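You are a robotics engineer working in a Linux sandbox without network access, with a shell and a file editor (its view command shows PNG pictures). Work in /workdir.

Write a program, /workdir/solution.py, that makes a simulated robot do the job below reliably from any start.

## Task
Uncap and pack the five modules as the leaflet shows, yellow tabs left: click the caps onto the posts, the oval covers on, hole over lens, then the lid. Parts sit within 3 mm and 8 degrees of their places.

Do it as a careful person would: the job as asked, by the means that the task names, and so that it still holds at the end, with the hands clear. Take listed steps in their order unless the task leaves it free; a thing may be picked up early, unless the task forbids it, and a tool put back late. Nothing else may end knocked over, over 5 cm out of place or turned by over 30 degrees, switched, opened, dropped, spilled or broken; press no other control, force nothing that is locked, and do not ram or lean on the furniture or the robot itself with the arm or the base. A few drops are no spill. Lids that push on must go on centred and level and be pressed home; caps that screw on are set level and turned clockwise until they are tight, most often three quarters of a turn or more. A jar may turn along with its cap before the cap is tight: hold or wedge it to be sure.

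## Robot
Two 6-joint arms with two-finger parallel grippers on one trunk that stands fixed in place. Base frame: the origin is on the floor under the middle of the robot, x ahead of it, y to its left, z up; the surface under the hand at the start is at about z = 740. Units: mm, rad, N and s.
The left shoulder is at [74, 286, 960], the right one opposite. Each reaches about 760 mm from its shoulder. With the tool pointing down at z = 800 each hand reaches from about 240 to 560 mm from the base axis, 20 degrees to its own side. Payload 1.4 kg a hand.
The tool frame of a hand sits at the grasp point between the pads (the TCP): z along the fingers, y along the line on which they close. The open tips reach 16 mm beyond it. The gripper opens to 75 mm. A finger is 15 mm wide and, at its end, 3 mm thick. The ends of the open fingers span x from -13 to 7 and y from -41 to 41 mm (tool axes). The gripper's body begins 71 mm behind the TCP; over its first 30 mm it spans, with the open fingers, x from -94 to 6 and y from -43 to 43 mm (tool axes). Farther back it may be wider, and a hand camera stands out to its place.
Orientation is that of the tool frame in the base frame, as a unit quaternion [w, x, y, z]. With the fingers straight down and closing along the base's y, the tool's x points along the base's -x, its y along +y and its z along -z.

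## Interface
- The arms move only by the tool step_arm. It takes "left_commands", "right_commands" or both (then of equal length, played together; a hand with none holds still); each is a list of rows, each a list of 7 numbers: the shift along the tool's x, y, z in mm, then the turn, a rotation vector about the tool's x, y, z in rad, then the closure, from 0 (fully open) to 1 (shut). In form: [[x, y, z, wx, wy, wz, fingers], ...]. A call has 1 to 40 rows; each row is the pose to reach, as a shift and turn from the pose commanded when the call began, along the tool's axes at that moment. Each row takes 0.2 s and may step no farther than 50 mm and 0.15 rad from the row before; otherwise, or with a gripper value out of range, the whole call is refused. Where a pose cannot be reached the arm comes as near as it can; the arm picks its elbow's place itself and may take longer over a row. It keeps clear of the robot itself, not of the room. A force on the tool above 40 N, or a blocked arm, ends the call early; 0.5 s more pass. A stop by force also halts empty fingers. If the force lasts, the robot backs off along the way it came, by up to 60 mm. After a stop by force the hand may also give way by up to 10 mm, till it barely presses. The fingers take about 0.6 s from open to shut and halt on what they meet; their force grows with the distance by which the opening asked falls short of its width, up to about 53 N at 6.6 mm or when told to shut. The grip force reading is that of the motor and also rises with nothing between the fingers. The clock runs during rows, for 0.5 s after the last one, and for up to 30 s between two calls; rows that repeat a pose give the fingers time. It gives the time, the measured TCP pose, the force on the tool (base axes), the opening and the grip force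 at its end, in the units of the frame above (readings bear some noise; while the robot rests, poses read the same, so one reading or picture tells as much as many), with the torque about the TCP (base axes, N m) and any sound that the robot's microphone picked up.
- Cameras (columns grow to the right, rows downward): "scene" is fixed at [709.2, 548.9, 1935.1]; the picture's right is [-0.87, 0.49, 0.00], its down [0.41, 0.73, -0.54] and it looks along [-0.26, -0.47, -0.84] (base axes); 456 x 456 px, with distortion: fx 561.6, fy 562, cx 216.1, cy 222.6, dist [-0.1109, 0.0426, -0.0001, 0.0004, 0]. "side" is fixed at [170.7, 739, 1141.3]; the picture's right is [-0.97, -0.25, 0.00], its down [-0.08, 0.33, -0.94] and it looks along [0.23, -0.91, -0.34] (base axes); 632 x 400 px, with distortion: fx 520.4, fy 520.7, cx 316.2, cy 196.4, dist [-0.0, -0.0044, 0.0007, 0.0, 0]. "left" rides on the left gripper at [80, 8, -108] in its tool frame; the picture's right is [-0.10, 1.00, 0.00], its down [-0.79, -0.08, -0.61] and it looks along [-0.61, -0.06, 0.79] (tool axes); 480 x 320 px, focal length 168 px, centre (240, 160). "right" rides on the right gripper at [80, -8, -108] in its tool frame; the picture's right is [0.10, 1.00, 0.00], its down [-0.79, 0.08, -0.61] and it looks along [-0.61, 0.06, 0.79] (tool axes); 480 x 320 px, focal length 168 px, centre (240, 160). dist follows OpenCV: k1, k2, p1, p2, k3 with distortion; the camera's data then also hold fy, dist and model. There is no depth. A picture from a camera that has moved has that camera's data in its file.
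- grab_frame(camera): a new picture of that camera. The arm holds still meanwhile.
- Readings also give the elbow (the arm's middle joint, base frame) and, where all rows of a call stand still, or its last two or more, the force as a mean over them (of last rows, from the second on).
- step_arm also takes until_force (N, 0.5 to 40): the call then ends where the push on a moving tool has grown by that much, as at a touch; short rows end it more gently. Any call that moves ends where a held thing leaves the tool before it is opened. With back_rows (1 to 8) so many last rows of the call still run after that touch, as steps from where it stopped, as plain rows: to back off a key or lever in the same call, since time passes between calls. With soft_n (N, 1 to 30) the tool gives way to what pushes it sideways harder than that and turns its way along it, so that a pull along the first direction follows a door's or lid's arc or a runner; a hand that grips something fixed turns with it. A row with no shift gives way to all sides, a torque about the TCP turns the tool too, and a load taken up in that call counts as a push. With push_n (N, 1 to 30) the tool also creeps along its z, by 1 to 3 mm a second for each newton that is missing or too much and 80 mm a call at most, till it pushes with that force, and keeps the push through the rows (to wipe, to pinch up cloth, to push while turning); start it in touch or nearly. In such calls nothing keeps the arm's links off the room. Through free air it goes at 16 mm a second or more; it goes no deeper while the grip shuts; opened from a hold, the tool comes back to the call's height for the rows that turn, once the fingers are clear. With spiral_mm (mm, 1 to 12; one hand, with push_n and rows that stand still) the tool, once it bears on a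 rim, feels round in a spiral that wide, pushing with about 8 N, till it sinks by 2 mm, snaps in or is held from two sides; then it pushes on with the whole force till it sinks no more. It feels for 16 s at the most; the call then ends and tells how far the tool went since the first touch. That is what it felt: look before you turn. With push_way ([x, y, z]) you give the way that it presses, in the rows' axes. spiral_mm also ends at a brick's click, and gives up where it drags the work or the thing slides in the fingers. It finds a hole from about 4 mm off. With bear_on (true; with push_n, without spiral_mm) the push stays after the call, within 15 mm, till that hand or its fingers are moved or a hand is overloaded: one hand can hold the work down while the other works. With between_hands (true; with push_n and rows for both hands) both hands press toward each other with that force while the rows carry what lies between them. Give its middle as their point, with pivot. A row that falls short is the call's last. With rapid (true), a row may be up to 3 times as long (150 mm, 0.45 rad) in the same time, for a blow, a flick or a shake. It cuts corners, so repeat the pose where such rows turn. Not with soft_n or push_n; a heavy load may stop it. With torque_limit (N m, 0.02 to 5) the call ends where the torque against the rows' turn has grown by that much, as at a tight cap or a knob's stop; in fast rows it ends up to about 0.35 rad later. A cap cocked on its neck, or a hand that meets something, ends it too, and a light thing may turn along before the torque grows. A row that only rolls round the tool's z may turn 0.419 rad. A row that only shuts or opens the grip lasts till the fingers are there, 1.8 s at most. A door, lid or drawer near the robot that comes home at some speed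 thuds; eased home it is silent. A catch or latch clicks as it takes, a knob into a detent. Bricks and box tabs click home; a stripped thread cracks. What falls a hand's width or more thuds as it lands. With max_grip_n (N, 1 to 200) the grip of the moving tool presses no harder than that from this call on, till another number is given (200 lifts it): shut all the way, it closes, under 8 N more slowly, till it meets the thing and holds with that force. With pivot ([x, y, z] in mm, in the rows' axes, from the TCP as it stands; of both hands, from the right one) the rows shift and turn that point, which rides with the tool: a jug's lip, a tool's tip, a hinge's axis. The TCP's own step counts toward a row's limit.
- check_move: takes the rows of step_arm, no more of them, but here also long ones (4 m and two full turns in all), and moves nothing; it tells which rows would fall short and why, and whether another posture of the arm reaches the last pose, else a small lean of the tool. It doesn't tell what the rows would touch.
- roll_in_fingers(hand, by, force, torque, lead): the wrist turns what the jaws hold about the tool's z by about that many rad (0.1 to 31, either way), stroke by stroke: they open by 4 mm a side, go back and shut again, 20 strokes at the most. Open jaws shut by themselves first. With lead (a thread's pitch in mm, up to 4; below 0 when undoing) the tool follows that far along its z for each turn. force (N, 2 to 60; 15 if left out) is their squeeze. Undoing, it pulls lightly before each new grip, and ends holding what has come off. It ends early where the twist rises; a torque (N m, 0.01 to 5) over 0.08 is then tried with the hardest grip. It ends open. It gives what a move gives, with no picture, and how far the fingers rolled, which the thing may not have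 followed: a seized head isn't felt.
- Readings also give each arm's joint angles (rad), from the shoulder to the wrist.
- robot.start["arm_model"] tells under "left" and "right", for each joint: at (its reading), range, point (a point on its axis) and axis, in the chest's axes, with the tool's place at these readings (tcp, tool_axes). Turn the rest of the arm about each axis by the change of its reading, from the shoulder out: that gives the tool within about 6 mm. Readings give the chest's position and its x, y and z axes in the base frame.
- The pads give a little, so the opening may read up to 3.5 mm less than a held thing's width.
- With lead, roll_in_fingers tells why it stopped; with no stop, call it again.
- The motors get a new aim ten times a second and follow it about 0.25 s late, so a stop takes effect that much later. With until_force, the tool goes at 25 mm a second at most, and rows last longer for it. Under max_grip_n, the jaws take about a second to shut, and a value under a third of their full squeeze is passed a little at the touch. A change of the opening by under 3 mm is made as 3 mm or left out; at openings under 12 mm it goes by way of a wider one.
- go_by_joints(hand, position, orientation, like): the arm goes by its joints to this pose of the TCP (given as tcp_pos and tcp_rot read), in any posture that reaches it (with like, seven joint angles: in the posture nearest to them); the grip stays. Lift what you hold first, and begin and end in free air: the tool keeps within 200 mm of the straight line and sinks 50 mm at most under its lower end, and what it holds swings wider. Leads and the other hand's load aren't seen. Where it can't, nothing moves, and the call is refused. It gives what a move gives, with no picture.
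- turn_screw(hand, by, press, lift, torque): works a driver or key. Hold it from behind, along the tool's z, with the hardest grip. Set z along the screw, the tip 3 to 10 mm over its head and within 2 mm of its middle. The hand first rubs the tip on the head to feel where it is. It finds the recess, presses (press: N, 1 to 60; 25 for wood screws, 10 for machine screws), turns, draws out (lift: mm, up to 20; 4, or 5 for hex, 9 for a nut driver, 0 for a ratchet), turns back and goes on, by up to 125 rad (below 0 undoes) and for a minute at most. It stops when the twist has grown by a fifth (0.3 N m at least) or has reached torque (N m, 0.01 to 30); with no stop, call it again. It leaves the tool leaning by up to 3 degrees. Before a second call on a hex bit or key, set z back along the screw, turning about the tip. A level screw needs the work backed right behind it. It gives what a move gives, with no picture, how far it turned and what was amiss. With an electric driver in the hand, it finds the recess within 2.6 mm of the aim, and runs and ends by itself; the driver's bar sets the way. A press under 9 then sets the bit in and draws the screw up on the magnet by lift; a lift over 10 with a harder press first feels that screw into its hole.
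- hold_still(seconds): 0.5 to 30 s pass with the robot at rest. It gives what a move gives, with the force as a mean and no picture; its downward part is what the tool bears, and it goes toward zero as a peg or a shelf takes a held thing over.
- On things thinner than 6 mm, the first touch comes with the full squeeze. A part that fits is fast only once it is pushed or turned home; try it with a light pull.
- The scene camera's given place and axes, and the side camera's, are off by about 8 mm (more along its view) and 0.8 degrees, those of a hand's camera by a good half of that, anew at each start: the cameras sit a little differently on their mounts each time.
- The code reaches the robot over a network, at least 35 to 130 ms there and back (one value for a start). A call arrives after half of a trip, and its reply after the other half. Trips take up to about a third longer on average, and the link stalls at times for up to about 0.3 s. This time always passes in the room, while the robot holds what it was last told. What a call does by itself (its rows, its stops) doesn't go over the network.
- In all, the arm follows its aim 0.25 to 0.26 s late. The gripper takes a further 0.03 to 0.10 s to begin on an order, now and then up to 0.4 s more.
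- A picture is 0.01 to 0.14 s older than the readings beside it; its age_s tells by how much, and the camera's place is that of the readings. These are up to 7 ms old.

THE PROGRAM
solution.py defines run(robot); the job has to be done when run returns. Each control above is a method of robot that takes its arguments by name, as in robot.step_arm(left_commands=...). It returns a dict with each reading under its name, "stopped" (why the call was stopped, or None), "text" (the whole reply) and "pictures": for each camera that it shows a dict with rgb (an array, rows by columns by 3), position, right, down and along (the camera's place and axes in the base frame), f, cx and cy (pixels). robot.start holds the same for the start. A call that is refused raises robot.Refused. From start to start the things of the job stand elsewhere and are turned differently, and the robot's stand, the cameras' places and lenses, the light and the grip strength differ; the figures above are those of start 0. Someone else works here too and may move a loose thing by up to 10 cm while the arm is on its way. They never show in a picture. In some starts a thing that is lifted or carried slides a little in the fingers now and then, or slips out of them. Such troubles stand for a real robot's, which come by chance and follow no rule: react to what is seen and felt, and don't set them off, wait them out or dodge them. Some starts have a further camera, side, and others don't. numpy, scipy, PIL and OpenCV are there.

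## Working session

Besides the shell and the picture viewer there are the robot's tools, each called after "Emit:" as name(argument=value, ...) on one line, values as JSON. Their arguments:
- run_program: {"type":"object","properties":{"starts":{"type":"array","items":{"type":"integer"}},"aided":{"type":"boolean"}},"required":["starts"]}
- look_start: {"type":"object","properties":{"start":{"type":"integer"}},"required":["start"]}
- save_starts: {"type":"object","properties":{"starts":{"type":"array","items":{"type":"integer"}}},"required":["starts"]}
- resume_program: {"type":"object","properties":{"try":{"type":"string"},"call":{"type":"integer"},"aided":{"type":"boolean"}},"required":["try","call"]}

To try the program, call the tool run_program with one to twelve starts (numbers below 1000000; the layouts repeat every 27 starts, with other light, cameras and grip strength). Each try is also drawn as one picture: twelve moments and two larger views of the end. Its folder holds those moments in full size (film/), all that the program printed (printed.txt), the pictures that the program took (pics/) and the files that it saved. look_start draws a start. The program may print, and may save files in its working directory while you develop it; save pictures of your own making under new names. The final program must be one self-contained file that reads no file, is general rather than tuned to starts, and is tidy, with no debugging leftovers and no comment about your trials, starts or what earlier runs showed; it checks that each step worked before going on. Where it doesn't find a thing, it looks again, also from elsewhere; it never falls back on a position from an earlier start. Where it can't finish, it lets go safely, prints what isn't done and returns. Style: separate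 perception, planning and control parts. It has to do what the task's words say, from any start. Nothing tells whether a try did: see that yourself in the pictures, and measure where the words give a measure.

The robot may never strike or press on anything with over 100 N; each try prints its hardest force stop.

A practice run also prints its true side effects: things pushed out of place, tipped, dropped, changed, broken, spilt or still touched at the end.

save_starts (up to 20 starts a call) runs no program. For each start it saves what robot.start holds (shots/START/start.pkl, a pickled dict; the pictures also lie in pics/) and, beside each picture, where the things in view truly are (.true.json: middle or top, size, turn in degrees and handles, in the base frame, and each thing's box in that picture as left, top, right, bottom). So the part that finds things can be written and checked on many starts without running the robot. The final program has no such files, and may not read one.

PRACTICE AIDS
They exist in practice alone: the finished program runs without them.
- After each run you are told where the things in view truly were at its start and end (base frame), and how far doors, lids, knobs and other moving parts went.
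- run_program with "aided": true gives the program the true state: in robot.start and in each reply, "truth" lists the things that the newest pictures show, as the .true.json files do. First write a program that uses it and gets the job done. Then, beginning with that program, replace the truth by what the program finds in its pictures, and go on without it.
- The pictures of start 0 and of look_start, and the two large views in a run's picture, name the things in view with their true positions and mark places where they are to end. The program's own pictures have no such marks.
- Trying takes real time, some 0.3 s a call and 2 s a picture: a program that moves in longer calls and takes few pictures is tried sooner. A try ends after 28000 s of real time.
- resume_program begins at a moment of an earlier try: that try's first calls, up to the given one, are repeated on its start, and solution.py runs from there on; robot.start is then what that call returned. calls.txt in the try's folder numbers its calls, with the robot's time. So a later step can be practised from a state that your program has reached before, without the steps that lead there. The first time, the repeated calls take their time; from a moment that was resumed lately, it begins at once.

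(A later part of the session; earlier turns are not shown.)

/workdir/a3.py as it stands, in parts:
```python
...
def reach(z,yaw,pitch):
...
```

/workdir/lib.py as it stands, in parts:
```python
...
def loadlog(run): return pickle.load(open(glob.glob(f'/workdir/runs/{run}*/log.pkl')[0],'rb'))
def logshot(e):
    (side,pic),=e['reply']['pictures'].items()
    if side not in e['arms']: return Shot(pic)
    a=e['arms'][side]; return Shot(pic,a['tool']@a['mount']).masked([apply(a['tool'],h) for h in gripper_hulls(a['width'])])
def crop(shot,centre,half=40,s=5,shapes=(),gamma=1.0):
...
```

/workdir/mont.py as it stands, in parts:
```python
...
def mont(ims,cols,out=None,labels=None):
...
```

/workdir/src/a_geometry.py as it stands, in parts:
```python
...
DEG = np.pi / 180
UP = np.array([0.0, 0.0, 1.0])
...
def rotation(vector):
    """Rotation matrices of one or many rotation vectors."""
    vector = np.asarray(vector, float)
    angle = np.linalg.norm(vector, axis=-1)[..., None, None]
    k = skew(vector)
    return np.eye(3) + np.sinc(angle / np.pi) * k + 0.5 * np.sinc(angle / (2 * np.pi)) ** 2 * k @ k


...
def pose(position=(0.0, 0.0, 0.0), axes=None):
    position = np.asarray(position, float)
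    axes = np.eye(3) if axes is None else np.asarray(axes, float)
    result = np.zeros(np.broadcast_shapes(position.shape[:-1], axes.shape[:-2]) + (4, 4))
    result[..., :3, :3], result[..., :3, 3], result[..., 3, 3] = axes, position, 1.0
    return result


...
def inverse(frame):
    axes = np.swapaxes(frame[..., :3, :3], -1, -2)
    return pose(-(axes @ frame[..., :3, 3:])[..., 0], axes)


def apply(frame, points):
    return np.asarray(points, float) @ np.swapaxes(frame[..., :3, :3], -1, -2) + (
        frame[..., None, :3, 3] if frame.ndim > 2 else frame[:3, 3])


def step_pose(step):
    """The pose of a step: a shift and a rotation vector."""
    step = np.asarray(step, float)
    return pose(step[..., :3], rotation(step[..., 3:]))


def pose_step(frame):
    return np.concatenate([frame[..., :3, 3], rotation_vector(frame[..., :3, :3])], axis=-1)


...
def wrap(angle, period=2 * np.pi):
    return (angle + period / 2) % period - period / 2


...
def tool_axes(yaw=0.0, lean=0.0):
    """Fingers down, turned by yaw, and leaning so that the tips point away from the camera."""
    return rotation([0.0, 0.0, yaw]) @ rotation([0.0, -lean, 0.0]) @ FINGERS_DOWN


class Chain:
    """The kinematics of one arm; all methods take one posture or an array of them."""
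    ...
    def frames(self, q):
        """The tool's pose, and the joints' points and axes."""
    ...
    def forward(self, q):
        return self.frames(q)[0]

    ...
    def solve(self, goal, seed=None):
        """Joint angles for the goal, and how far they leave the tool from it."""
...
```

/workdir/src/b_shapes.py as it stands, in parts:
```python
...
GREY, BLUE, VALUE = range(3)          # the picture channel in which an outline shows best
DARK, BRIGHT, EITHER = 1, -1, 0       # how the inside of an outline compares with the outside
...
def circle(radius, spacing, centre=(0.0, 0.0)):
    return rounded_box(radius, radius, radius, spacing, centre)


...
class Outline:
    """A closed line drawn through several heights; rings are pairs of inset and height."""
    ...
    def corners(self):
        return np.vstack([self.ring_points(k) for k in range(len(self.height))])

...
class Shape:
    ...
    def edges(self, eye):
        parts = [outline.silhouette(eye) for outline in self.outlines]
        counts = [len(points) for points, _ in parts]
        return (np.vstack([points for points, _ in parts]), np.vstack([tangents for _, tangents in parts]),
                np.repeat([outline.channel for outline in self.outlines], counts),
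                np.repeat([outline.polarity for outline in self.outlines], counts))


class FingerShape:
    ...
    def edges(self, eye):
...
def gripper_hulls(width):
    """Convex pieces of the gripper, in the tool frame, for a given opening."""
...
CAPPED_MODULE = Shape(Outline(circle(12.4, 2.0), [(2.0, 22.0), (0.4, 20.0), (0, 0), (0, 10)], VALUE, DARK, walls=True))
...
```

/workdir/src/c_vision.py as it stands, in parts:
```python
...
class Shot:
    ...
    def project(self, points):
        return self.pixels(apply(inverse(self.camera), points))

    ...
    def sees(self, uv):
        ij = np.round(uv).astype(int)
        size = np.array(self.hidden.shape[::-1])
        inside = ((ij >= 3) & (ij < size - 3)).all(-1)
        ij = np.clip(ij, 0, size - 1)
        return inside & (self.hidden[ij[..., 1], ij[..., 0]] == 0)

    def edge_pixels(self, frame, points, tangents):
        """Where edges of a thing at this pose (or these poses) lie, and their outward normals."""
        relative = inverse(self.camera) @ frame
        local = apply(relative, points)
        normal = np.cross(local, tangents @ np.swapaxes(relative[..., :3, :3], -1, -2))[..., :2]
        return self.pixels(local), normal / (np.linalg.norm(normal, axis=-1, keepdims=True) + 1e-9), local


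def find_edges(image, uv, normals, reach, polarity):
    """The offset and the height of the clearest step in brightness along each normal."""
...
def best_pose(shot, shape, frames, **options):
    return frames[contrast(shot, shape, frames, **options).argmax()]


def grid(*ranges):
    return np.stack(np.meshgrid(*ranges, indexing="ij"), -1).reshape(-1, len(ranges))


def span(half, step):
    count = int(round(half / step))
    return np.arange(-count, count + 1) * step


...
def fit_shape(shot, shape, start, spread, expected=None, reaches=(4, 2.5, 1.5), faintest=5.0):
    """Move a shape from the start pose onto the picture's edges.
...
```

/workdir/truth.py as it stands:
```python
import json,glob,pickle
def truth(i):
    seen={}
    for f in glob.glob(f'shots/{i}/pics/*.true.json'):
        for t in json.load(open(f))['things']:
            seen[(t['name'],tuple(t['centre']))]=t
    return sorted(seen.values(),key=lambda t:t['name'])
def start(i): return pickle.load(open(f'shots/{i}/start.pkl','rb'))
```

Emit:
run_program(starts=[0,24], aided=true)

```text
start 0: the program ran to its end; ended at 183 s after 82 calls; force stops 0; side effects: none; picture: runs/009_start0/film.png
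truly, at the start (base frame, mm): blister strip middle [306.0, -141.0, 746.0], turned -94.0 degrees; sample module middle [430.0, 254.0, 758.0], turned -49.0 degrees; sample module middle [436.0, 149.0, 758.0], turned -144.0 degrees; sample module middle [373.0, 195.0, 758.0], turned 26.0 degrees; sample module middle [308.0, 241.0, 758.0], turned -104.0 degrees; sample module middle [315.0, 134.0, 758.0], turned 76.0 degrees; round transport cap middle [430.0, 254.0, 765.0], turned -49.0 degrees; oval face cover middle [667.0, -348.0, 745.0], turned 122.0 degrees; round transport cap middle [436.0, 149.0, 765.0], turned -144.0 degrees; oval face cover middle [463.0, -329.0, 753.0], turned 175.0 degrees; round transport cap middle [373.0, 195.0, 765.0], turned 26.0 degrees; oval face cover middle [510.0, -434.0, 753.0], turned 150.0 degrees; round transport cap middle [308.0, 241.0, 765.0], turned -104.0 degrees; oval face cover middle [389.0, -461.0, 745.0], turned 115.0 degrees; round transport cap middle [315.0, 134.0, 765.0], turned 76.0 degrees; oval face cover middle [472.0, -480.0, 753.0], turned -41.0 degrees
truly, at the end (base frame, mm): blister strip middle [306.0, -141.0, 746.0], turned -94.0 degrees; sample module middle [430.0, 254.0, 758.0], turned -49.0 degrees; sample module middle [436.0, 149.0, 758.0], turned -144.0 degrees; sample module middle [373.0, 195.0, 758.0], turned 26.0 degrees; sample module middle [308.0, 241.0, 758.0], turned -104.0 degrees; sample module middle [315.0, 134.0, 758.0], turned 76.0 degrees; round transport cap middle [430.0, 254.0, 765.0], turned -49.0 degrees; oval face cover middle [667.0, -348.0, 745.0], turned 122.0 degrees; round transport cap middle [436.0, 149.0, 765.0], turned -144.0 degrees; oval face cover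 middle [463.0, -329.0, 753.0], turned 175.0 degrees; round transport cap middle [373.0, 195.0, 765.0], turned 26.0 degrees; oval face cover middle [510.0, -434.0, 753.0], turned 150.0 degrees; round transport cap middle [308.0, 241.0, 765.0], turned -104.0 degrees; oval face cover middle [389.0, -461.0, 745.0], turned 115.0 degrees; round transport cap middle [315.0, 134.0, 765.0], turned 76.0 degrees; oval face cover middle [472.0, -480.0, 753.0], turned -41.0 degrees

start 24: the program ran to its end; ended at 168 s after 83 calls; force stops 0; side effects: none; picture: runs/009_start24/film.png
truly, at the start (base frame, mm): blister strip middle [310.0, -299.0, 746.0], turned -86.0 degrees; sample module middle [412.0, 304.0, 758.0], turned -71.0 degrees; sample module middle [379.0, 205.0, 758.0], turned -166.0 degrees; sample module middle [338.0, 271.0, 758.0], turned 4.0 degrees; sample module middle [295.0, 338.0, 758.0], turned -126.0 degrees; sample module middle [261.0, 236.0, 758.0], turned 54.0 degrees; round transport cap middle [412.0, 304.0, 765.0], turned -71.0 degrees; oval face cover middle [406.0, -262.0, 753.0], turned 169.0 degrees; round transport cap middle [379.0, 205.0, 765.0], turned -166.0 degrees; oval face cover middle [461.0, -327.0, 753.0], turned 99.0 degrees; round transport cap middle [338.0, 271.0, 765.0], turned 4.0 degrees; oval face cover middle [616.0, -304.0, 745.0], turned 54.0 degrees; round transport cap middle [295.0, 338.0, 765.0], turned -126.0 degrees; oval face cover middle [477.0, -455.0, 745.0], turned 40.0 degrees; round transport cap middle [261.0, 236.0, 765.0], turned 54.0 degrees; oval face cover middle [475.0, -400.0, 753.0], turned 17.0 degrees
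truly, at the end (base frame, mm): blister strip middle [310.0, -299.0, 746.0], turned -86.0 degrees; sample module middle [412.0, 304.0, 758.0], turned -71.0 degrees; sample module middle [379.0, 205.0, 758.0], turned -166.0 degrees; sample module middle [338.0, 271.0, 758.0], turned 4.0 degrees; sample module middle [295.0, 338.0, 758.0], turned -126.0 degrees; sample module middle [261.0, 236.0, 758.0], turned 54.0 degrees; round transport cap middle [412.0, 304.0, 765.0], turned -71.0 degrees; oval face cover middle [406.0, -262.0, 753.0], turned 169.0 degrees; round transport cap middle [379.0, 205.0, 765.0], turned -166.0 degrees; oval face cover middle [461.0, -327.0, 753.0], turned 99.0 degrees; round transport cap middle [338.0, 271.0, 765.0], turned 4.0 degrees; oval face cover middle [616.0, -304.0, 745.0], turned 54.0 degrees; round transport cap middle [295.0, 338.0, 765.0], turned -126.0 degrees; oval face cover middle [477.0, -455.0, 745.0], turned 40.0 degrees; round transport cap middle [261.0, 236.0, 765.0], turned 54.0 degrees; oval face cover middle [475.0, -400.0, 753.0], turned 17.0 degrees
```

```bash
cd /workdir; for r in 0 24; do grep -v '^mod' runs/009_start$r/dev.txt | cut -c1-190 | sed -n '2p;8p;10p;16p'; grep '^mod' runs/009_start$r/dev.txt | awk '{printf "%s | ", $0} NR%2==0{print ""}'; done; python3 - <<'E'
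from lib import *
ims=[]
for run,i in(('009_start0',0),('009_start24',24)):
  L=loadlog(run); P=[e for e in L if e['name']=='grab_frame']
  mods=[np.array([*t['centre'][:2],748.]) for t in truth(i) if t['name']=='sample module']
  C=[]
  for e in P[8:-8]:
    sh=logshot(e)
    for m in mods:
        uv=sh.project(m+[0,0,11])
        if sh.sees(uv) and 35<uv[1] and abs(uv[0]-240)<120: C.append((np.linalg.norm(sh.eye-m),sh,uv))
  C.sort(key=lambda c:c[0])
  for d,sh,uv in C[:12]: ims.append(crop(sh,uv,30,4,gamma=.6))
mont(ims,6,'v/a.png')
E
```

```text
left extra 0 z 866 share 0.91 204 dist 2.3 [-3.47  4.35 -0.27] [0.37 0.08 0.07] plate [ 473.9  -123.41] 0.47 off [  1.16 -15.09 -21.34 134.41  29.9    3.06]
left extra 0 z 836 share 0.92 177 dist 2.1 [0.01 0.13 0.2 ] [ 0.18 -0.08  0.23] plate [ 473.33 -122.99] 1.3 off [  2.47   1.54 -29.55 136.53  28.73  14.55]
right extra 0 z 908 share 0.96 211 dist 1.9 [-13.84 -13.54  -7.36] [-2.47  4.27 -1.09] plate [ 471.   -122.03] 1.15 off [ -0.49 -28.97  -4.41 -41.66 -13.   -13.53]
right extra 0 z 842 share 0.96 188 dist 4.1 [-0.4   0.05 -1.17] [0.1  0.09 0.08] plate [ 469.61 -120.75] 0.91 off [  4.41 -13.75  -3.77 -66.   -10.15  -0.13]
mod [436. 149. 748.] [ 1.71 -0.84 -0.  ] 0.66 | mod [436. 149. 748.] [ 2.2  -2.82 -0.01] 0.62 | 
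mod [436. 149. 748.] [ 3.19 -0.63 -0.01] 0.56 | mod [436. 149. 748.] [-0.12  0.21 -0.01] 0.52 | 
mod [430. 254. 748.] [ 0.8   1.87 -0.  ] 0.66 | mod [430. 254. 748.] [ 1.54 -0.49 -0.01] 0.5 | 
mod [430. 254. 748.] [ 1.49  1.21 -0.01] 0.68 | mod [430. 254. 748.] [-1.31  0.46 -0.  ] 0.58 | 
mod [373. 195. 748.] [ 2.41 -1.44 -0.01] 0.54 | mod [373. 195. 748.] [ 1.91 -2.35 -0.01] 0.62 | 
mod [373. 195. 748.] [ 3.45 -1.37 -0.01] 0.66 | mod [373. 195. 748.] [ 0.67 -0.63 -0.01] 0.52 | 
mod [315. 134. 748.] [ 2.54 -4.44 -0.01] 0.62 | mod [315. 134. 748.] [ 1.79 -4.37 -0.01] 0.52 | 
mod [315. 134. 748.] [ 3.65 -4.03 -0.01] 0.62 | mod [315. 134. 748.] [ 0.87 -2.7  -0.01] 0.58 | 
mod [308. 241. 748.] [ 2.67  0.08 -0.01] 0.58 | mod [308. 241. 748.] [ 2.38 -1.39 -0.01] 0.62 | 
mod [308. 241. 748.] [ 3.17 -1.45 -0.01] 0.68 | mod [308. 241. 748.] [ 2.76 -1.3  -0.01] 0.58 | 
left extra 0 z 866 share 0.98 219 dist 2.2 [-0.06  0.86 -0.79] [ 0.24 -0.    0.31] plate [421.76 -23.43] 1.0 off [  0.83 -10.46  -4.89  20.72  29.83 -34.52]
left extra 0 z 836 share 0.92 186 dist 4.2 [0.88 0.54 0.54] [ 0.28 -0.16  0.33] plate [422.79 -22.31] -0.05 off [  0.61 -26.06  -9.1   40.98  20.64 -49.46]
   # 57 step_arm None ["left hand out of reach, approached as far as the arm can: row 5 (row 5: the arm would meet the robot's body; short by 3.0 mm and 0.087 rad)"]
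right extra 0 z 908 share 0.95 207 dist 1.6 [-6.55 24.64  9.85] [ 5.31 -0.84 -1.85] plate [422.54 -20.74] -0.11 off [  0.83 -14.13   6.51  80.91  52.1  -42.34]
mod [412. 304. 748.] [-0.24  0.22 -0.01] 0.62 | mod [412. 304. 748.] [-0.77 -1.   -0.01] 0.52 | 
mod [412. 304. 748.] [ 1.16  1.43 -0.  ] 0.66 | mod [412. 304. 748.] [-1.32  0.45  0.01] 0.76 | 
mod [379. 205. 748.] [ 0.81 -1.26 -0.01] 0.66 | mod [379. 205. 748.] [-0.66 -2.28 -0.02] 0.66 | 
mod [379. 205. 748.] [ 1.62 -0.41 -0.01] 0.56 | mod [379. 205. 748.] [-0.44 -0.4  -0.  ] 0.62 | 
mod [338. 271. 748.] [-0.1  -0.02 -0.01] 0.56 | mod [338. 271. 748.] [ 1.57 -1.24 -0.  ] 0.62 | 
mod [338. 271. 748.] [ 1.21  0.51 -0.01] 0.62 | mod [338. 271. 748.] [-1.65  0.27 -0.01] 0.56 | 
mod [295. 338. 748.] [-0.22  0.1  -0.01] 0.64 | mod [295. 338. 748.] [ 0.96 -0.68 -0.01] 0.58 | 
mod [295. 338. 748.] [ 0.56  0.65 -0.  ] 0.52 | mod [295. 338. 748.] [-2.25  0.55 -0.01] 0.54 | 
mod [261. 236. 748.] [-0.01 -0.82 -0.02] 0.76 | mod [261. 236. 748.] [-1.22  0.33 -0.01] 0.72 | 
mod [261. 236. 748.] [-0.39  1.54 -0.02] 0.9 | mod [261. 236. 748.] [-0.77  0.91 -0.02] 0.84 | 
```

View /workdir/v/a.png

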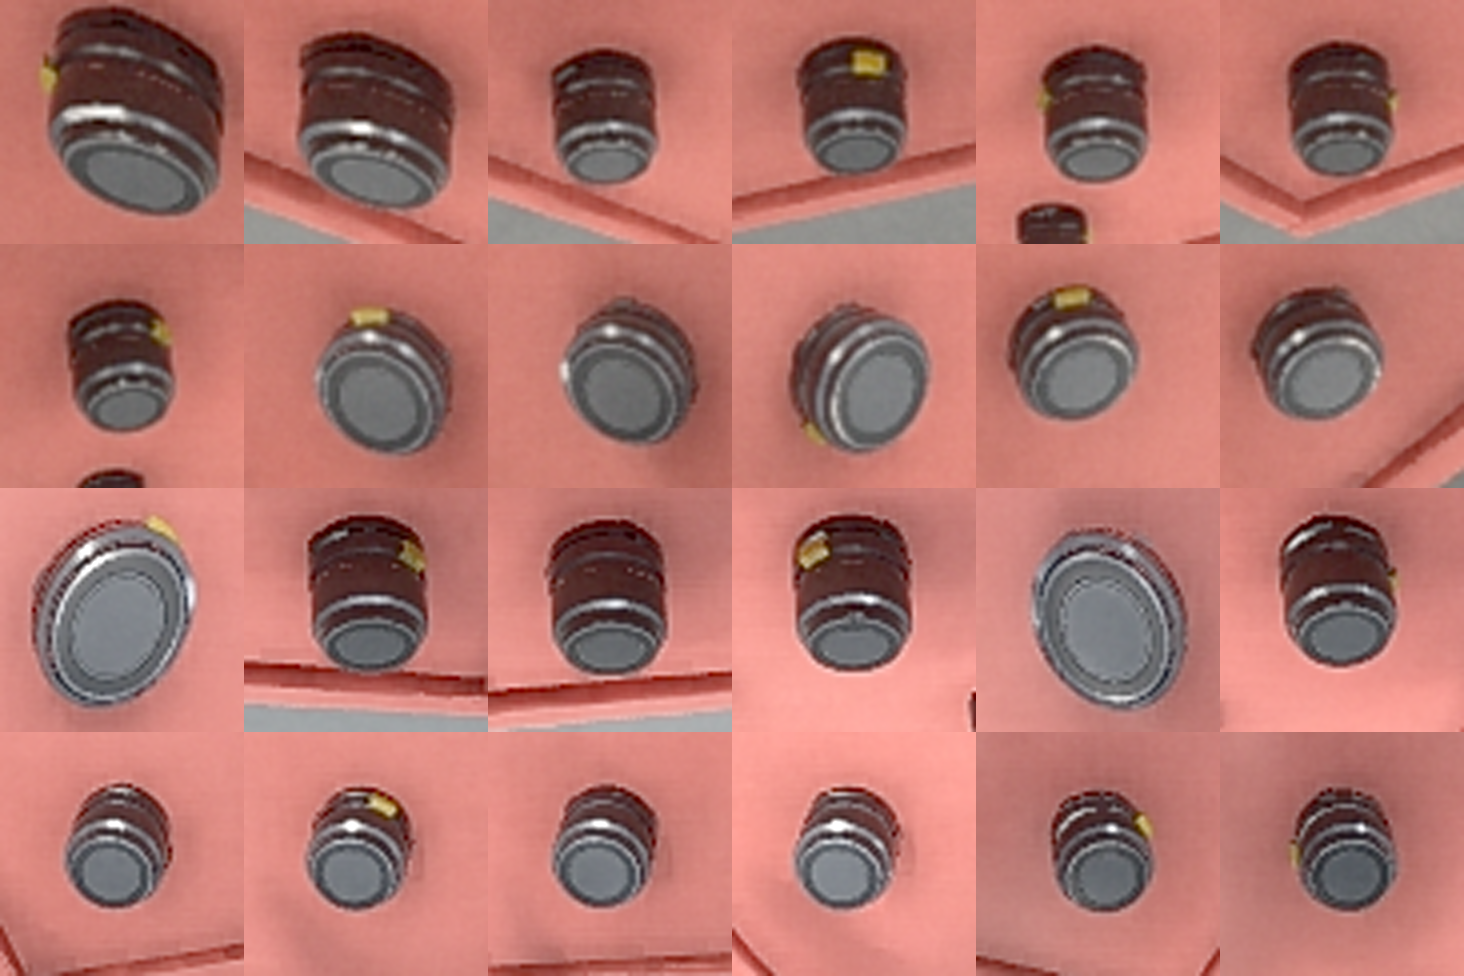

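```bash
cd /workdir; ls runs/004_start0/pics | head -50 | tr '\n' ' '; python3 - <<'E'
from lib import *
import glob
# find the picture with the biggest leaflet area
best=[]
for f in glob.glob('runs/00[346]*/pics/*.png'):
    im=cv2.imread(f)
    if im.shape[:2]!=(320,480): continue
    g=im.astype(int); m=(g.min(2)>140)&(g[...,2]-g[...,0]>8); best.append((m.mean(),f))
best.sort(reverse=True); print(best[:8])
mont([cv2.resize(cv2.rotate(cv2.imread(f),cv2.ROTATE_180),None,fx=1.6,fy=1.6,interpolation=cv2.INTER_CUBIC) for _,f in best[:4]],2,'v/a.png')
E
```

```text
000_left.json 000_left.png 000_right.json 000_right.png 000_scene.json 000_scene.png 000_side.json 000_side.png 002_left.json 002_left.png 004_left.json 004_left.png 006_left.json 006_left.png 009_left.json 009_left.png 012_left.json 012_left.png 016_right.json 016_right.png 018_right.json 018_right.png 020_right.json 020_right.png 022_right.json 022_right.png 025_right.json 025_right.png 028_right.json 028_right.png 030_right.json 030_right.png 033_right.json 033_right.png 035_right.json 035_right.png 037_right.json 037_right.png 041_right.json 041_right.png 043_right.json 043_right.png [(np.float64(0.3938216145833333), 'runs/003_start7/pics/000_right.png'), (np.float64(0.35696614583333336), 'runs/004_start0/pics/043_right.png'), (np.float64(0.29641276041666664), 'runs/006_start3/pics/049_left.png'), (np.float64(0.28594401041666667), 'runs/004_start0/pics/041_right.png'), (np.float64(0.2844140625), 'runs/006_start3/pics/034_left.png'), (np.float64(0.2786458333333333), 'runs/006_start3/pics/042_left.png'), (np.float64(0.27736979166666664), 'runs/006_start3/pics/000_right.png'), (np.float64(0.26177083333333334), 'runs/006_start3/pics/037_left.png')]
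```

View /workdir/v/a.png

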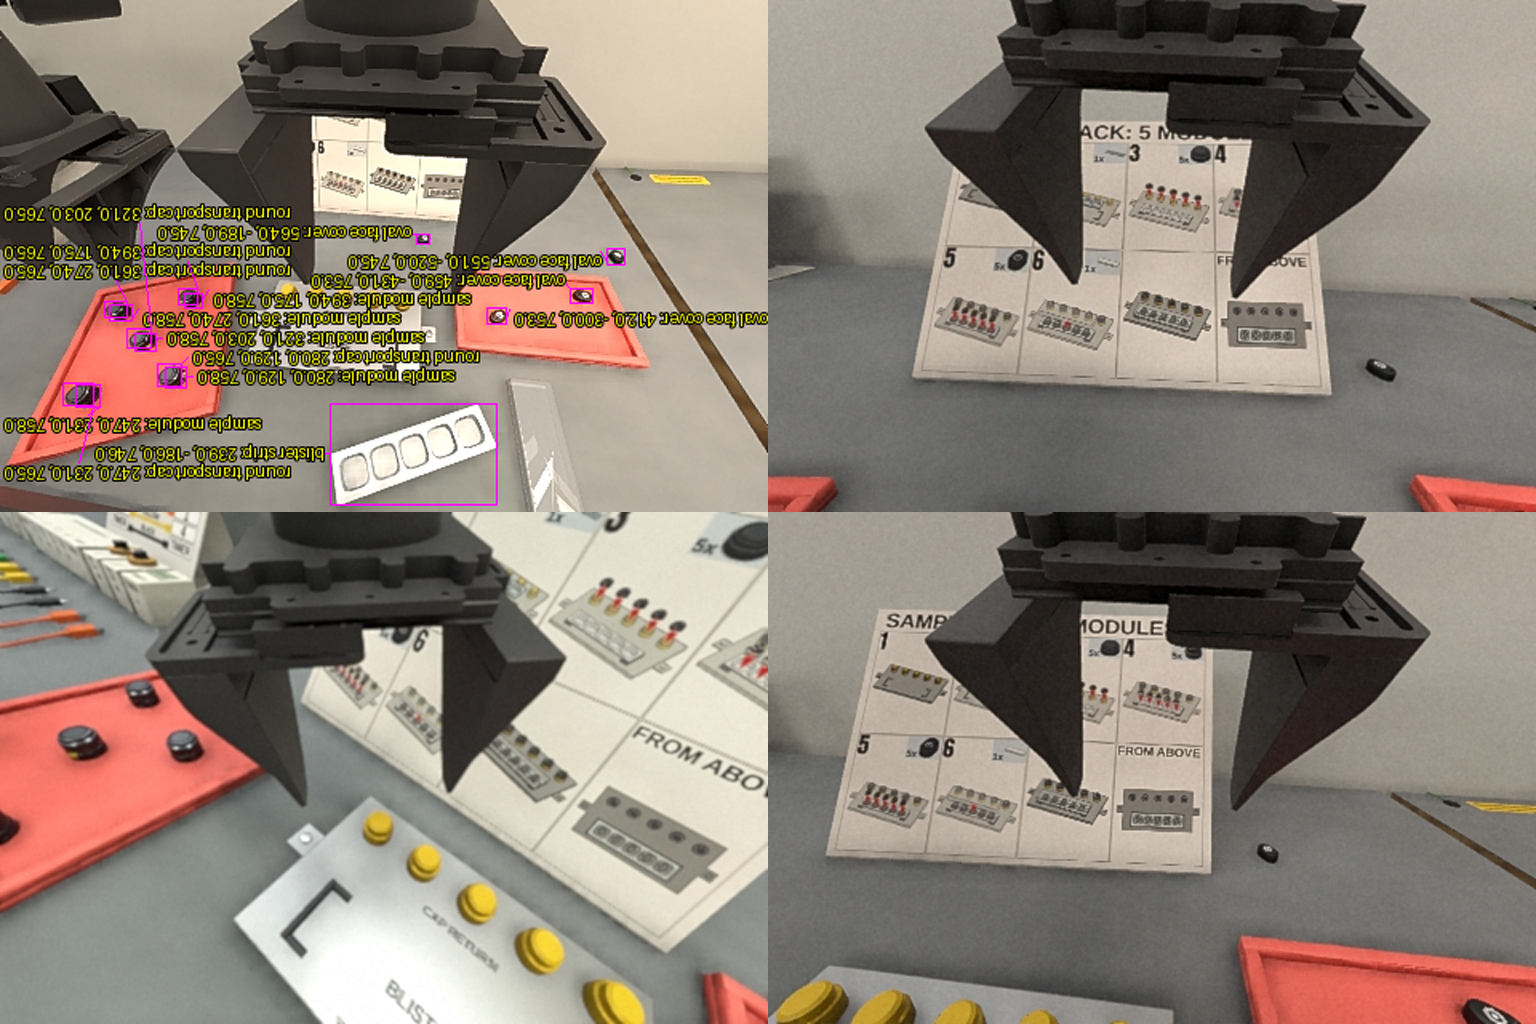

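```bash
cd /workdir; python3 - <<'E'
from lib import *
S=start(0); C={h:Chain(S,h) for h in('left','right')}
print(C['left'].low/DEG,C['left'].high/DEG)
T,p,a=C['left'].frames(np.array([0,.45,1.6,1.09,np.pi/2,0])); print(p,a,apply(inverse(T),p))
def feas(h,G):
    ch=C[h]; best=None
    for q4 in(-.8,0,.8):
      for q5 in(.5,2.6):
        for q6 in(-1.3,0,1.3):
          q,m=ch.solve(G,np.array([.4,.6,1.6,q4,q5,q6])); q=q.copy(); q[...,5]=wrap(q[...,5])
          mar=np.minimum(q-ch.low,ch.high-q)[...,[3,4,5]].min(-1); mar=np.where((m<.5)&(q>ch.low).all(-1)&(q<ch.high).all(-1),mar,-9)
          if best is None: best,bq=mar,q
          else: k=mar>best; best=np.where(k,mar,best); bq=np.where(k[:,None],q,bq)
    return best,bq
rolls=np.arange(0,360,45)
for x in(300,380,460):
  for fwd,dn in((0,0),(20,0),(0,20),(0,-20),(-20,0)):
    z=np.array([np.sin(fwd*DEG),-1,-np.sin(dn*DEG)]); z/=np.linalg.norm(z); xx=UP-z*z[2]; xx/=np.linalg.norm(xx); R0=np.c_[xx,np.cross(z,xx),z]
    G=pose([x,10,860],R0@rotation(np.outer(rolls*DEG,UP))); b,q=feas('left',G)
    print(x,fwd,dn,np.where(b>-9,b/DEG,-1).round(),(q[b.argmax()]/DEG).round())
E
```

```text
[-148.  -88.    2.  -88.    2. -118.] [173. 118. 175.  88. 178. 118.]
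[[  60.16  299.89  919.2 ]
 [  80.17  299.85  960.1 ]
 [ 194.99  299.77 1197.8 ]
 [ 440.07  299.71 1138.05]
 [ 479.72  299.78 1064.2 ]
 [ 440.24  299.84 1028.82]] [[ 0.  0. -1.]
 [ 0.  1.  0.]
 [ 0.  1.  0.]
 [ 0.  1. -0.]
 [ 1. -0.  0.]
 [-0. -0.  1.]] [[ 336.21    0.03  -22.07]
 [ 316.13    0.    -62.94]
 [ 200.92   -0.04 -300.45]
 [ -44.06   -0.06 -240.28]
 [ -83.59    0.01 -166.37]
 [ -44.05    0.05 -131.05]]
300 0 0 [-1. -1. -1. -1. -1. -1. -1. -1.] [  27.   68.  142. -120.   27.  180.]
300 20 0 [-1. -1. -1. -1. -1. -1. -1. -1.] [  35.   73.  149. -131.   54.  180.]
300 0 20 [-1. 19. 29. 31. 34. 37.  2. -1.] [ 34.  16. 155. -50.  39. -70.]
300 0 -20 [-1. -1. -1. -1. -1. -1. -1. -1.] [  31.   88.  120. -152.   36. -152.]
300 -20 0 [-1. -1. -1. -1. -1. -1. -1. -1.] [  24.   66.  131. -107.    5.  180.]
380 0 0 [-1. -1. -1.  2. -1. -1. -1. -1.] [ 19.  50. 126. -86.  19.  45.]
380 20 0 [-1. -1. -1. -1. -1. -1. -1. -1.] [  26.   67.  136. -113.   45.  180.]
380 0 20 [-1. 25. 25. 27. 29. 30. -1. -1.] [ 26.  24. 137. -33.  32. -78.]
380 0 -20 [-1. -1. -1. -1. -1. -1. -1. -1.] [  25.   88.  103. -141.   31. -145.]
380 -20 0 [-1. -1. -1. -1. -1. -1. -1. -1.] [ 20.  67. 113. -90.   1. 180.]
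460 0 0 [-1. -1. 14. 14. 13.  5. -1. -1.] [ 16.  57. 105. -72.  16.  45.]
460 20 0 [-1. -1.  4.  6.  4. -1. -1. -1.] [ 18.  51. 120. -82.  37.  45.]
460 0 20 [-1. 22. 23. 24. 25. 26. -1. -1.] [ 21.  34. 116. -17.  28. -85.]
460 0 -20 [-1. -1. -1. -1. -1. -1. -1. -1.] [  20.   93.   80. -128.   27. -139.]
460 -20 0 [-1. -1. -1. -1. -1. -1. -1. -1.] [  17.  123.   16. -143.    1.  -66.]
```

```bash
cd /workdir; cat > h1.py <<'E'
from lib import *
from scipy.spatial import cKDTree, ConvexHull
def cloud(w):
    rng=np.random.default_rng(0); P=[]
    H=gripper_hulls(w)+[np.array([[-44+32*np.cos(a),32*np.sin(a),z] for a in np.arange(8)*np.pi/4 for z in(-100,-200)]),np.array(list(itertools.product((-140,-70),(-35,35),(-130,-270))),float),
      np.array(list(itertools.product((62,100),(-22,22),(-130,-92))),float),np.array(list(itertools.product((-20,70),(-10,10),(-140,-110))),float)]
    for h in H:
        for s in ConvexHull(h).simplices:
            a,b,c=h[s]; n=int(np.linalg.norm(np.cross(b-a,c-a))/(2 if h[:,2].max()>0 else 30))+5; u=rng.dirichlet([.6]*3,n); P.append(u@h[s])
    return np.vstack(P)
def graspH(lam,zc=17,depth=5): return pose([0,0,zc],tool_axes(0,lam))@pose([0,0,-16+depth])
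def graspT(roll,lam,zc=5,depth=4): return pose([0,0,zc],rotation([np.pi,0,0])@tool_axes(roll,lam))@pose([0,0,-16+depth])
if __name__=='__main__':
    A=cloud(24); Bs=[cloud(25),cloud(40)]
    for lam in(0,15,30):
        tr=cKDTree(apply(graspH(lam*DEG),A)); print('H lean',lam,'rows T lean; cols roll',np.arange(0,181,45))
        for lt in(-60,-45,-30,-15,0,15,30,45,60):
            o=[]
            for roll in np.arange(0,181,45):
                B=apply(graspT(roll*DEG,lt*DEG),np.vstack(Bs)); d=tr.query(B,distance_upper_bound=60)[0]; near=np.linalg.norm(B-[0,0,11],axis=1)<45
                o.append('%4.1f/%2.0f'%(min(60,d[near].min()),min(60,d[~near].min())))
            print('  ',lt,*o)
E
python3 h1.py
```

```text
H lean 0 rows T lean; cols roll [  0  45  90 135 180]
   -60  0.1/24  0.3/22  3.1/26  0.1/27  0.1/32
   -45  0.1/30  0.2/30  5.0/30  0.1/30  0.1/33
   -30  0.2/33  0.1/32  6.5/31  0.1/31  0.2/34
   -15  1.3/35  1.3/34  7.5/33  1.3/34  1.3/35
   0  3.0/36  3.0/36  8.0/36  3.0/36  3.0/37
   15  1.5/38  1.5/38  8.6/38  1.5/38  1.5/38
   30  0.3/36  0.3/37  9.2/38  0.4/37  0.4/36
   45  0.2/34  0.9/35  8.8/35  1.1/36  0.2/34
   60  0.2/34  1.3/33  7.8/33  1.5/34  0.2/33
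H lean 15 rows T lean; cols roll [  0  45  90 135 180]
   -60  0.2/28  0.1/28  4.0/27  0.2/26  0.2/31
   -45  0.2/32  0.2/30  5.3/30  1.1/30  0.1/34
   -30  0.9/34  0.2/32  7.0/31  1.6/31  0.2/35
   -15  2.6/36  0.2/34  8.0/33  2.4/33  0.1/35
   0  1.5/37  1.5/36  8.4/36  1.6/35  1.5/36
   15  0.1/37  2.6/37  8.7/38  0.2/37  2.6/37
   30  0.2/36  1.8/37  9.4/37  0.8/35  1.1/37
   45  0.2/34  1.9/34  9.4/35  0.9/35  0.1/35
   60  0.1/34  2.6/32  8.5/33  0.8/34  0.2/34
H lean 30 rows T lean; cols roll [  0  45  90 135 180]
   -60  0.1/30  0.2/29  4.3/25  0.3/24  0.1/19
   -45  0.1/33  0.2/31  6.3/30  1.4/29  0.1/33
   -30  1.4/35  0.1/33  8.3/32  2.4/31  0.1/35
   -15  1.1/37  0.6/33  9.2/33  2.3/32  0.1/36
   0  0.4/38  0.9/35  9.6/36  1.0/34  0.5/36
   15  0.1/37  2.3/36  9.6/38  1.0/36  1.1/37
   30  0.1/36  2.9/36 10.2/37  1.5/35  1.4/37
   45  0.2/35  3.3/33 10.5/36  1.7/34  0.1/36
   60  0.1/17  3.9/32  9.6/34  1.5/33  0.1/35
```

```bash
cd /workdir; cat > h2.py <<'E'
from h1 import *
S=start(0); C={h:Chain(S,h) for h in('left','right')}
def feas(h,G):
    ch=C[h]; best=None
    for q4,q5 in((-.5,.7),(.5,1.57)):
          sd=np.zeros(G.shape[:-2]+(6,))+[0,.6,1.9,q4,q5 if h=='left' else np.pi-q5,0]; sd[...,0]=.4 if h=='left' else -.4
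          T=ch.forward(sd); rel=np.swapaxes(T[...,:3,:3],-1,-2)@G[...,:3,:3]; sd[...,5]=-np.arctan2(rel[...,1,0]-rel[...,0,1],rel[...,0,0]+rel[...,1,1])
          q,m=ch.solve(G,sd); q[...,5]=wrap(q[...,5])
          mar=np.minimum(q-ch.low,ch.high-q).min(-1); mar=np.where(m<.5,mar,-9)
          if best is None: best,bq=mar,q
          else: k=mar>best; best=np.where(k,mar,best); bq=np.where(k[:,None],q,bq)
    return best,bq
if __name__=='__main__':
  P=cloud(30)[::40]
  g=grid(np.arange(-40,41,20)*DEG,np.arange(30,151,15)*DEG,np.arange(0,360,30)*DEG)
  R=rotation(np.outer(g[:,0],UP))@rotation(np.outer(-g[:,1],[1,0,0]))@rotation(np.outer(g[:,2],UP))
  for pos in([340,0,860],[420,0,860]):
    M=pose(pos,R)
    for lh in(0,15,30):
        GH=M@graspH(lh*DEG); mh,qh=feas('left',GH); ok=mh>.1; res=[]
        for roll in(90,-90):
            for lt in(-30,0,30):
                GT=M[ok]@graspT(roll*DEG,lt*DEG); mt,qt=feas('right',GT); m=np.minimum(mh[ok],mt); k=m.argmax()
                low=min(apply(GT[k],P)[:,2].min(),apply(GH[ok][k],P)[:,2].min())
                res.append((m[k]/DEG,roll,lt,(g[ok][k]/DEG).round(),(qh[ok][k]/DEG).round(),(qt[k]/DEG).round(),round(low)))
        for r in sorted(res,key=lambda r:-r[0])[:3]: print(pos,'lh',lh,'margin %.0f'%r[0],*r[1:])
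E
time python3 h2.py
```

```text
[340, 0, 860] lh 0 margin 22 90 -30 [ 0. 75.  0.] [ 19.  34. 132. -36.  24.  53.] [ 27.  23. 140. -43.  31. -27.] 792
[340, 0, 860] lh 0 margin 13 -90 30 [20. 75.  0.] [ 23.  32. 150. -71.  45.  74.] [ 21.  46. 111.  18.  15.  95.] 763
[340, 0, 860] lh 0 margin 12 -90 -30 [  0.  75. 210.] [ 26.  21. 152. -51.  30. -88.] [ 23.  33. 120. -10.  14. -23.] 788
[340, 0, 860] lh 15 margin 23 90 -30 [-20.  75.  30.] [ 19.  35. 121.  -5.  25.  57.] [ 25.  29. 141. -59.  32.  11.] 788
[340, 0, 860] lh 15 margin 11 90 30 [ 20.  75. 180.] [  28.   28.  158.  -70.   36. -107.] [ 21.  46. 111.  18.  15.  95.] 763
[340, 0, 860] lh 15 margin 11 -90 -30 [ 20.  75. 180.] [  28.   28.  158.  -70.   36. -107.] [ 25.  31. 114.  18.  16. -72.] 792
[340, 0, 860] lh 30 margin 29 90 -30 [-20.  75.  30.] [ 21.  25. 135. -25.  40.  71.] [ 25.  29. 141. -59.  32.  11.] 788
[340, 0, 860] lh 30 margin 13 90 0 [-20. 105.  90.] [ 18.  50. 106.  32.  15.  82.] [ 26.  35. 147. -71.  48.  76.] 757
[340, 0, 860] lh 30 margin 8 -90 -30 [-20.  90. 120.] [19. 53. 89. 70. 30. 88.] [ 59.  28. 157. -80. 105. -60.] 811
[420, 0, 860] lh 0 margin 20 90 -30 [  0.  75. 330.] [ 16.  39. 111. -17.  22.  19.] [ 27.  32. 138. -63.  43. -42.] 791
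[420, 0, 860] lh 0 margin 13 90 30 [ 20.  75. 180.] [  29.   33.  148.  -71.   50. -103.] [17. 61. 79. 49. 15. 80.] 763
[420, 0, 860] lh 0 margin 13 -90 30 [20. 75.  0.] [ 18.  38. 132. -56.  40.  72.] [17. 61. 79. 49. 15. 80.] 763
[420, 0, 860] lh 15 margin 24 90 -30 [ 0. 75.  0.] [ 17.  39. 126. -49.  35.  64.] [ 22.  32. 120. -27.  26. -33.] 792
[420, 0, 860] lh 15 margin 13 -90 30 [20. 75.  0.] [ 22.  35. 142. -70.  59.  77.] [17. 61. 79. 49. 15. 80.] 763
[420, 0, 860] lh 15 margin 9 90 0 [ 0. 90. 30.] [ 16.  52. 125. -72.  30. 106.] [ 18.  51. 119. -79.  18.  30.] 763
[420, 0, 860] lh 30 margin 28 90 -30 [-20.  75.   0.] [ 16.  41. 121. -45.  30.  58.] [ 27.  28. 135. -53.  48. -14.] 792
[420, 0, 860] lh 30 margin 14 90 0 [-20. 105.  90.] [15. 65. 74. 60. 16. 70.] [ 20.  40. 128. -56.  43.  73.] 757
[420, 0, 860] lh 30 margin 14 -90 0 [-20. 105.  90.] [15. 65. 74. 60. 16. 70.] [  31.   36.  144.  -71.   53. -102.] 757
real	0m5.369s
user	0m4.664s
sys	0m0.216s
```

```bash
cd /workdir; cat >> lib.py <<'E'
def shape_ba(make,p,ps,views,iters=4,reach=(3,2,1.5,1.5),faint=5,verbose=True):
    """views: list of [shot,pose,spread,expected]"""
    p=np.array(p,float); p0=p.copy(); ps=np.array(ps,float)
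    for it in range(iters):
        sh0=make(p); shs=[make(p+1e-3*np.eye(len(p))[k]) for k in range(len(p))]
        H=np.diag(1/ps**2); g=(p-p0)/ps**2; allr=[]; shares=[]
        for v in views:
            shot,T,sp,ex=v[:4]; f=fit_shape(shot,sh0,T,sp,ex,reaches=(reach[min(it,len(reach)-1)],1.5),faintest=faint); v[1]=T=f.pose; shares.append(f.share)
            eye=apply(inverse(T),shot.eye); P,t,ch,po=sh0.edges(eye); uv,n,_=shot.edge_pixels(T,P,t); seen=shot.sees(uv)
            off=np.zeros(len(uv)); h=np.zeros(len(uv))
            for k in np.unique(ch[seen]):
                m=seen&(ch==k); off[m],h[m]=find_edges(shot.channels[k],uv[m],n[m],reach[min(it,len(reach)-1)],po[m])
            w=(h>faint)*np.minimum(1,h/(3*faint))/(1+(off/.8)**2)**2/.4**2
            Js=[]
            for s in shs:
                Q=s.edges(eye)[0]; d=((shot.project(apply(T,Q))-uv)*n).sum(1)/1e-3 if len(Q)==len(P) else np.zeros(len(P)); Js.append(np.where(abs(d)<20,d,0))
            Js=np.array(Js).T
            Jp=np.array([((shot.project(apply(T@step_pose(1e-4*e),P))-uv)*n).sum(1)/1e-4 for e in np.eye(6)]).T
            A=Jp.T@(Jp*w[:,None])+np.diag(1/np.square(sp)); B=Js.T@(Jp*w[:,None]); gp=Jp.T@(w*-off)+pose_step(inverse(ex)@T)/np.square(sp)
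            H=H+Js.T@(Js*w[:,None])-B@np.linalg.solve(A,B.T); g=g+Js.T@(w*-off)-B@np.linalg.solve(A,gp); allr.append(off[h>faint])
        p=p-np.linalg.solve(H,g)
        if verbose and it in(0,iters-1): print(it,p,'mad %.2f share %.2f'%(1.48*np.median(abs(np.concatenate(allr))),np.mean(shares)))
    if verbose: print('  sd',np.sqrt(np.diag(np.linalg.inv(H))))
    return p
def show_views(views,shape,n=24,half=30,s=4,cols=6,gamma=.6,out='v/a.png',step=1):
    mont([crop(v[0],v[0].project(apply(v[1],shape.corners.mean(0))),half,s,[(shape,v[1])],gamma) for v in views[::step][:n]],cols,out)
E
cat > s1.py <<'E'
from lib import *
V=[]
for run,i in(('009_start0',0),('009_start24',24)):
  L=loadlog(run); P=[e for e in L if e['name']=='grab_frame']
  mods=[np.array([*t['centre'][:2],748.]) for t in truth(i) if t['name']=='sample module']
  for e in P[8:-8]:
    sh=logshot(e)
    for m in mods:
        uv=sh.project(m+[0,0,11])
        if sh.sees(uv+[[0,0],[15,0],[-15,0],[0,15]]).all() and 35<uv[1] and np.linalg.norm(sh.eye-m)<200:
            st=best_pose(sh,CAPPED_MODULE,pose(m+grid(span(7,1),span(7,1),[0]))); V.append([sh,st,[5,5,1,.004,.004,.001],pose(m)])
V.sort(key=lambda v:np.linalg.norm(v[0].eye-v[1][:3,3])); print(len(V))
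def make(p): return Shape(Outline(circle(12.,2.0),[(p[0],22+p[1]),(p[2],p[3]),(p[4],p[5]),(p[6],11.),(p[6],5)],VALUE,DARK,walls=True),Outline(circle(p[7],2.),[(0,22+p[1])],GREY,BRIGHT))
def make(p):
    o=Outline(circle(p[6],2.0),[(p[0],22+p[1]),(p[2],p[3]),(p[4],p[5]),(0,16.),(0,3.)],VALUE,DARK,walls=True)
    return Shape(o,Outline(circle(p[7],2.),[(0,22+p[1])],GREY,BRIGHT))
p=shape_ba(make,[2.5,0,.2,17.5,.5,.5,12,7],[2,.5,1,2,1,1,1,2],V,6)
show_views(V,make(p),18,step=2)
print(np.mean([v[1][2,3]-748 for v in V]),np.std([v[1][2,3]-748 for v in V]))
E
python3 s1.py
```

```text
54
0 [ 2.59 -0.23  0.18 17.36  0.07  0.73 12.12  6.85] mad 0.24 share 0.94
5 [ 2.69 -0.68  0.16 16.86  0.07  0.02 12.17  6.82] mad 0.15 share 0.96
  sd [0.03 0.19 0.07 0.27 0.03 0.23 0.02 0.02]
-0.21305809569155876 1.0015171215140086
```

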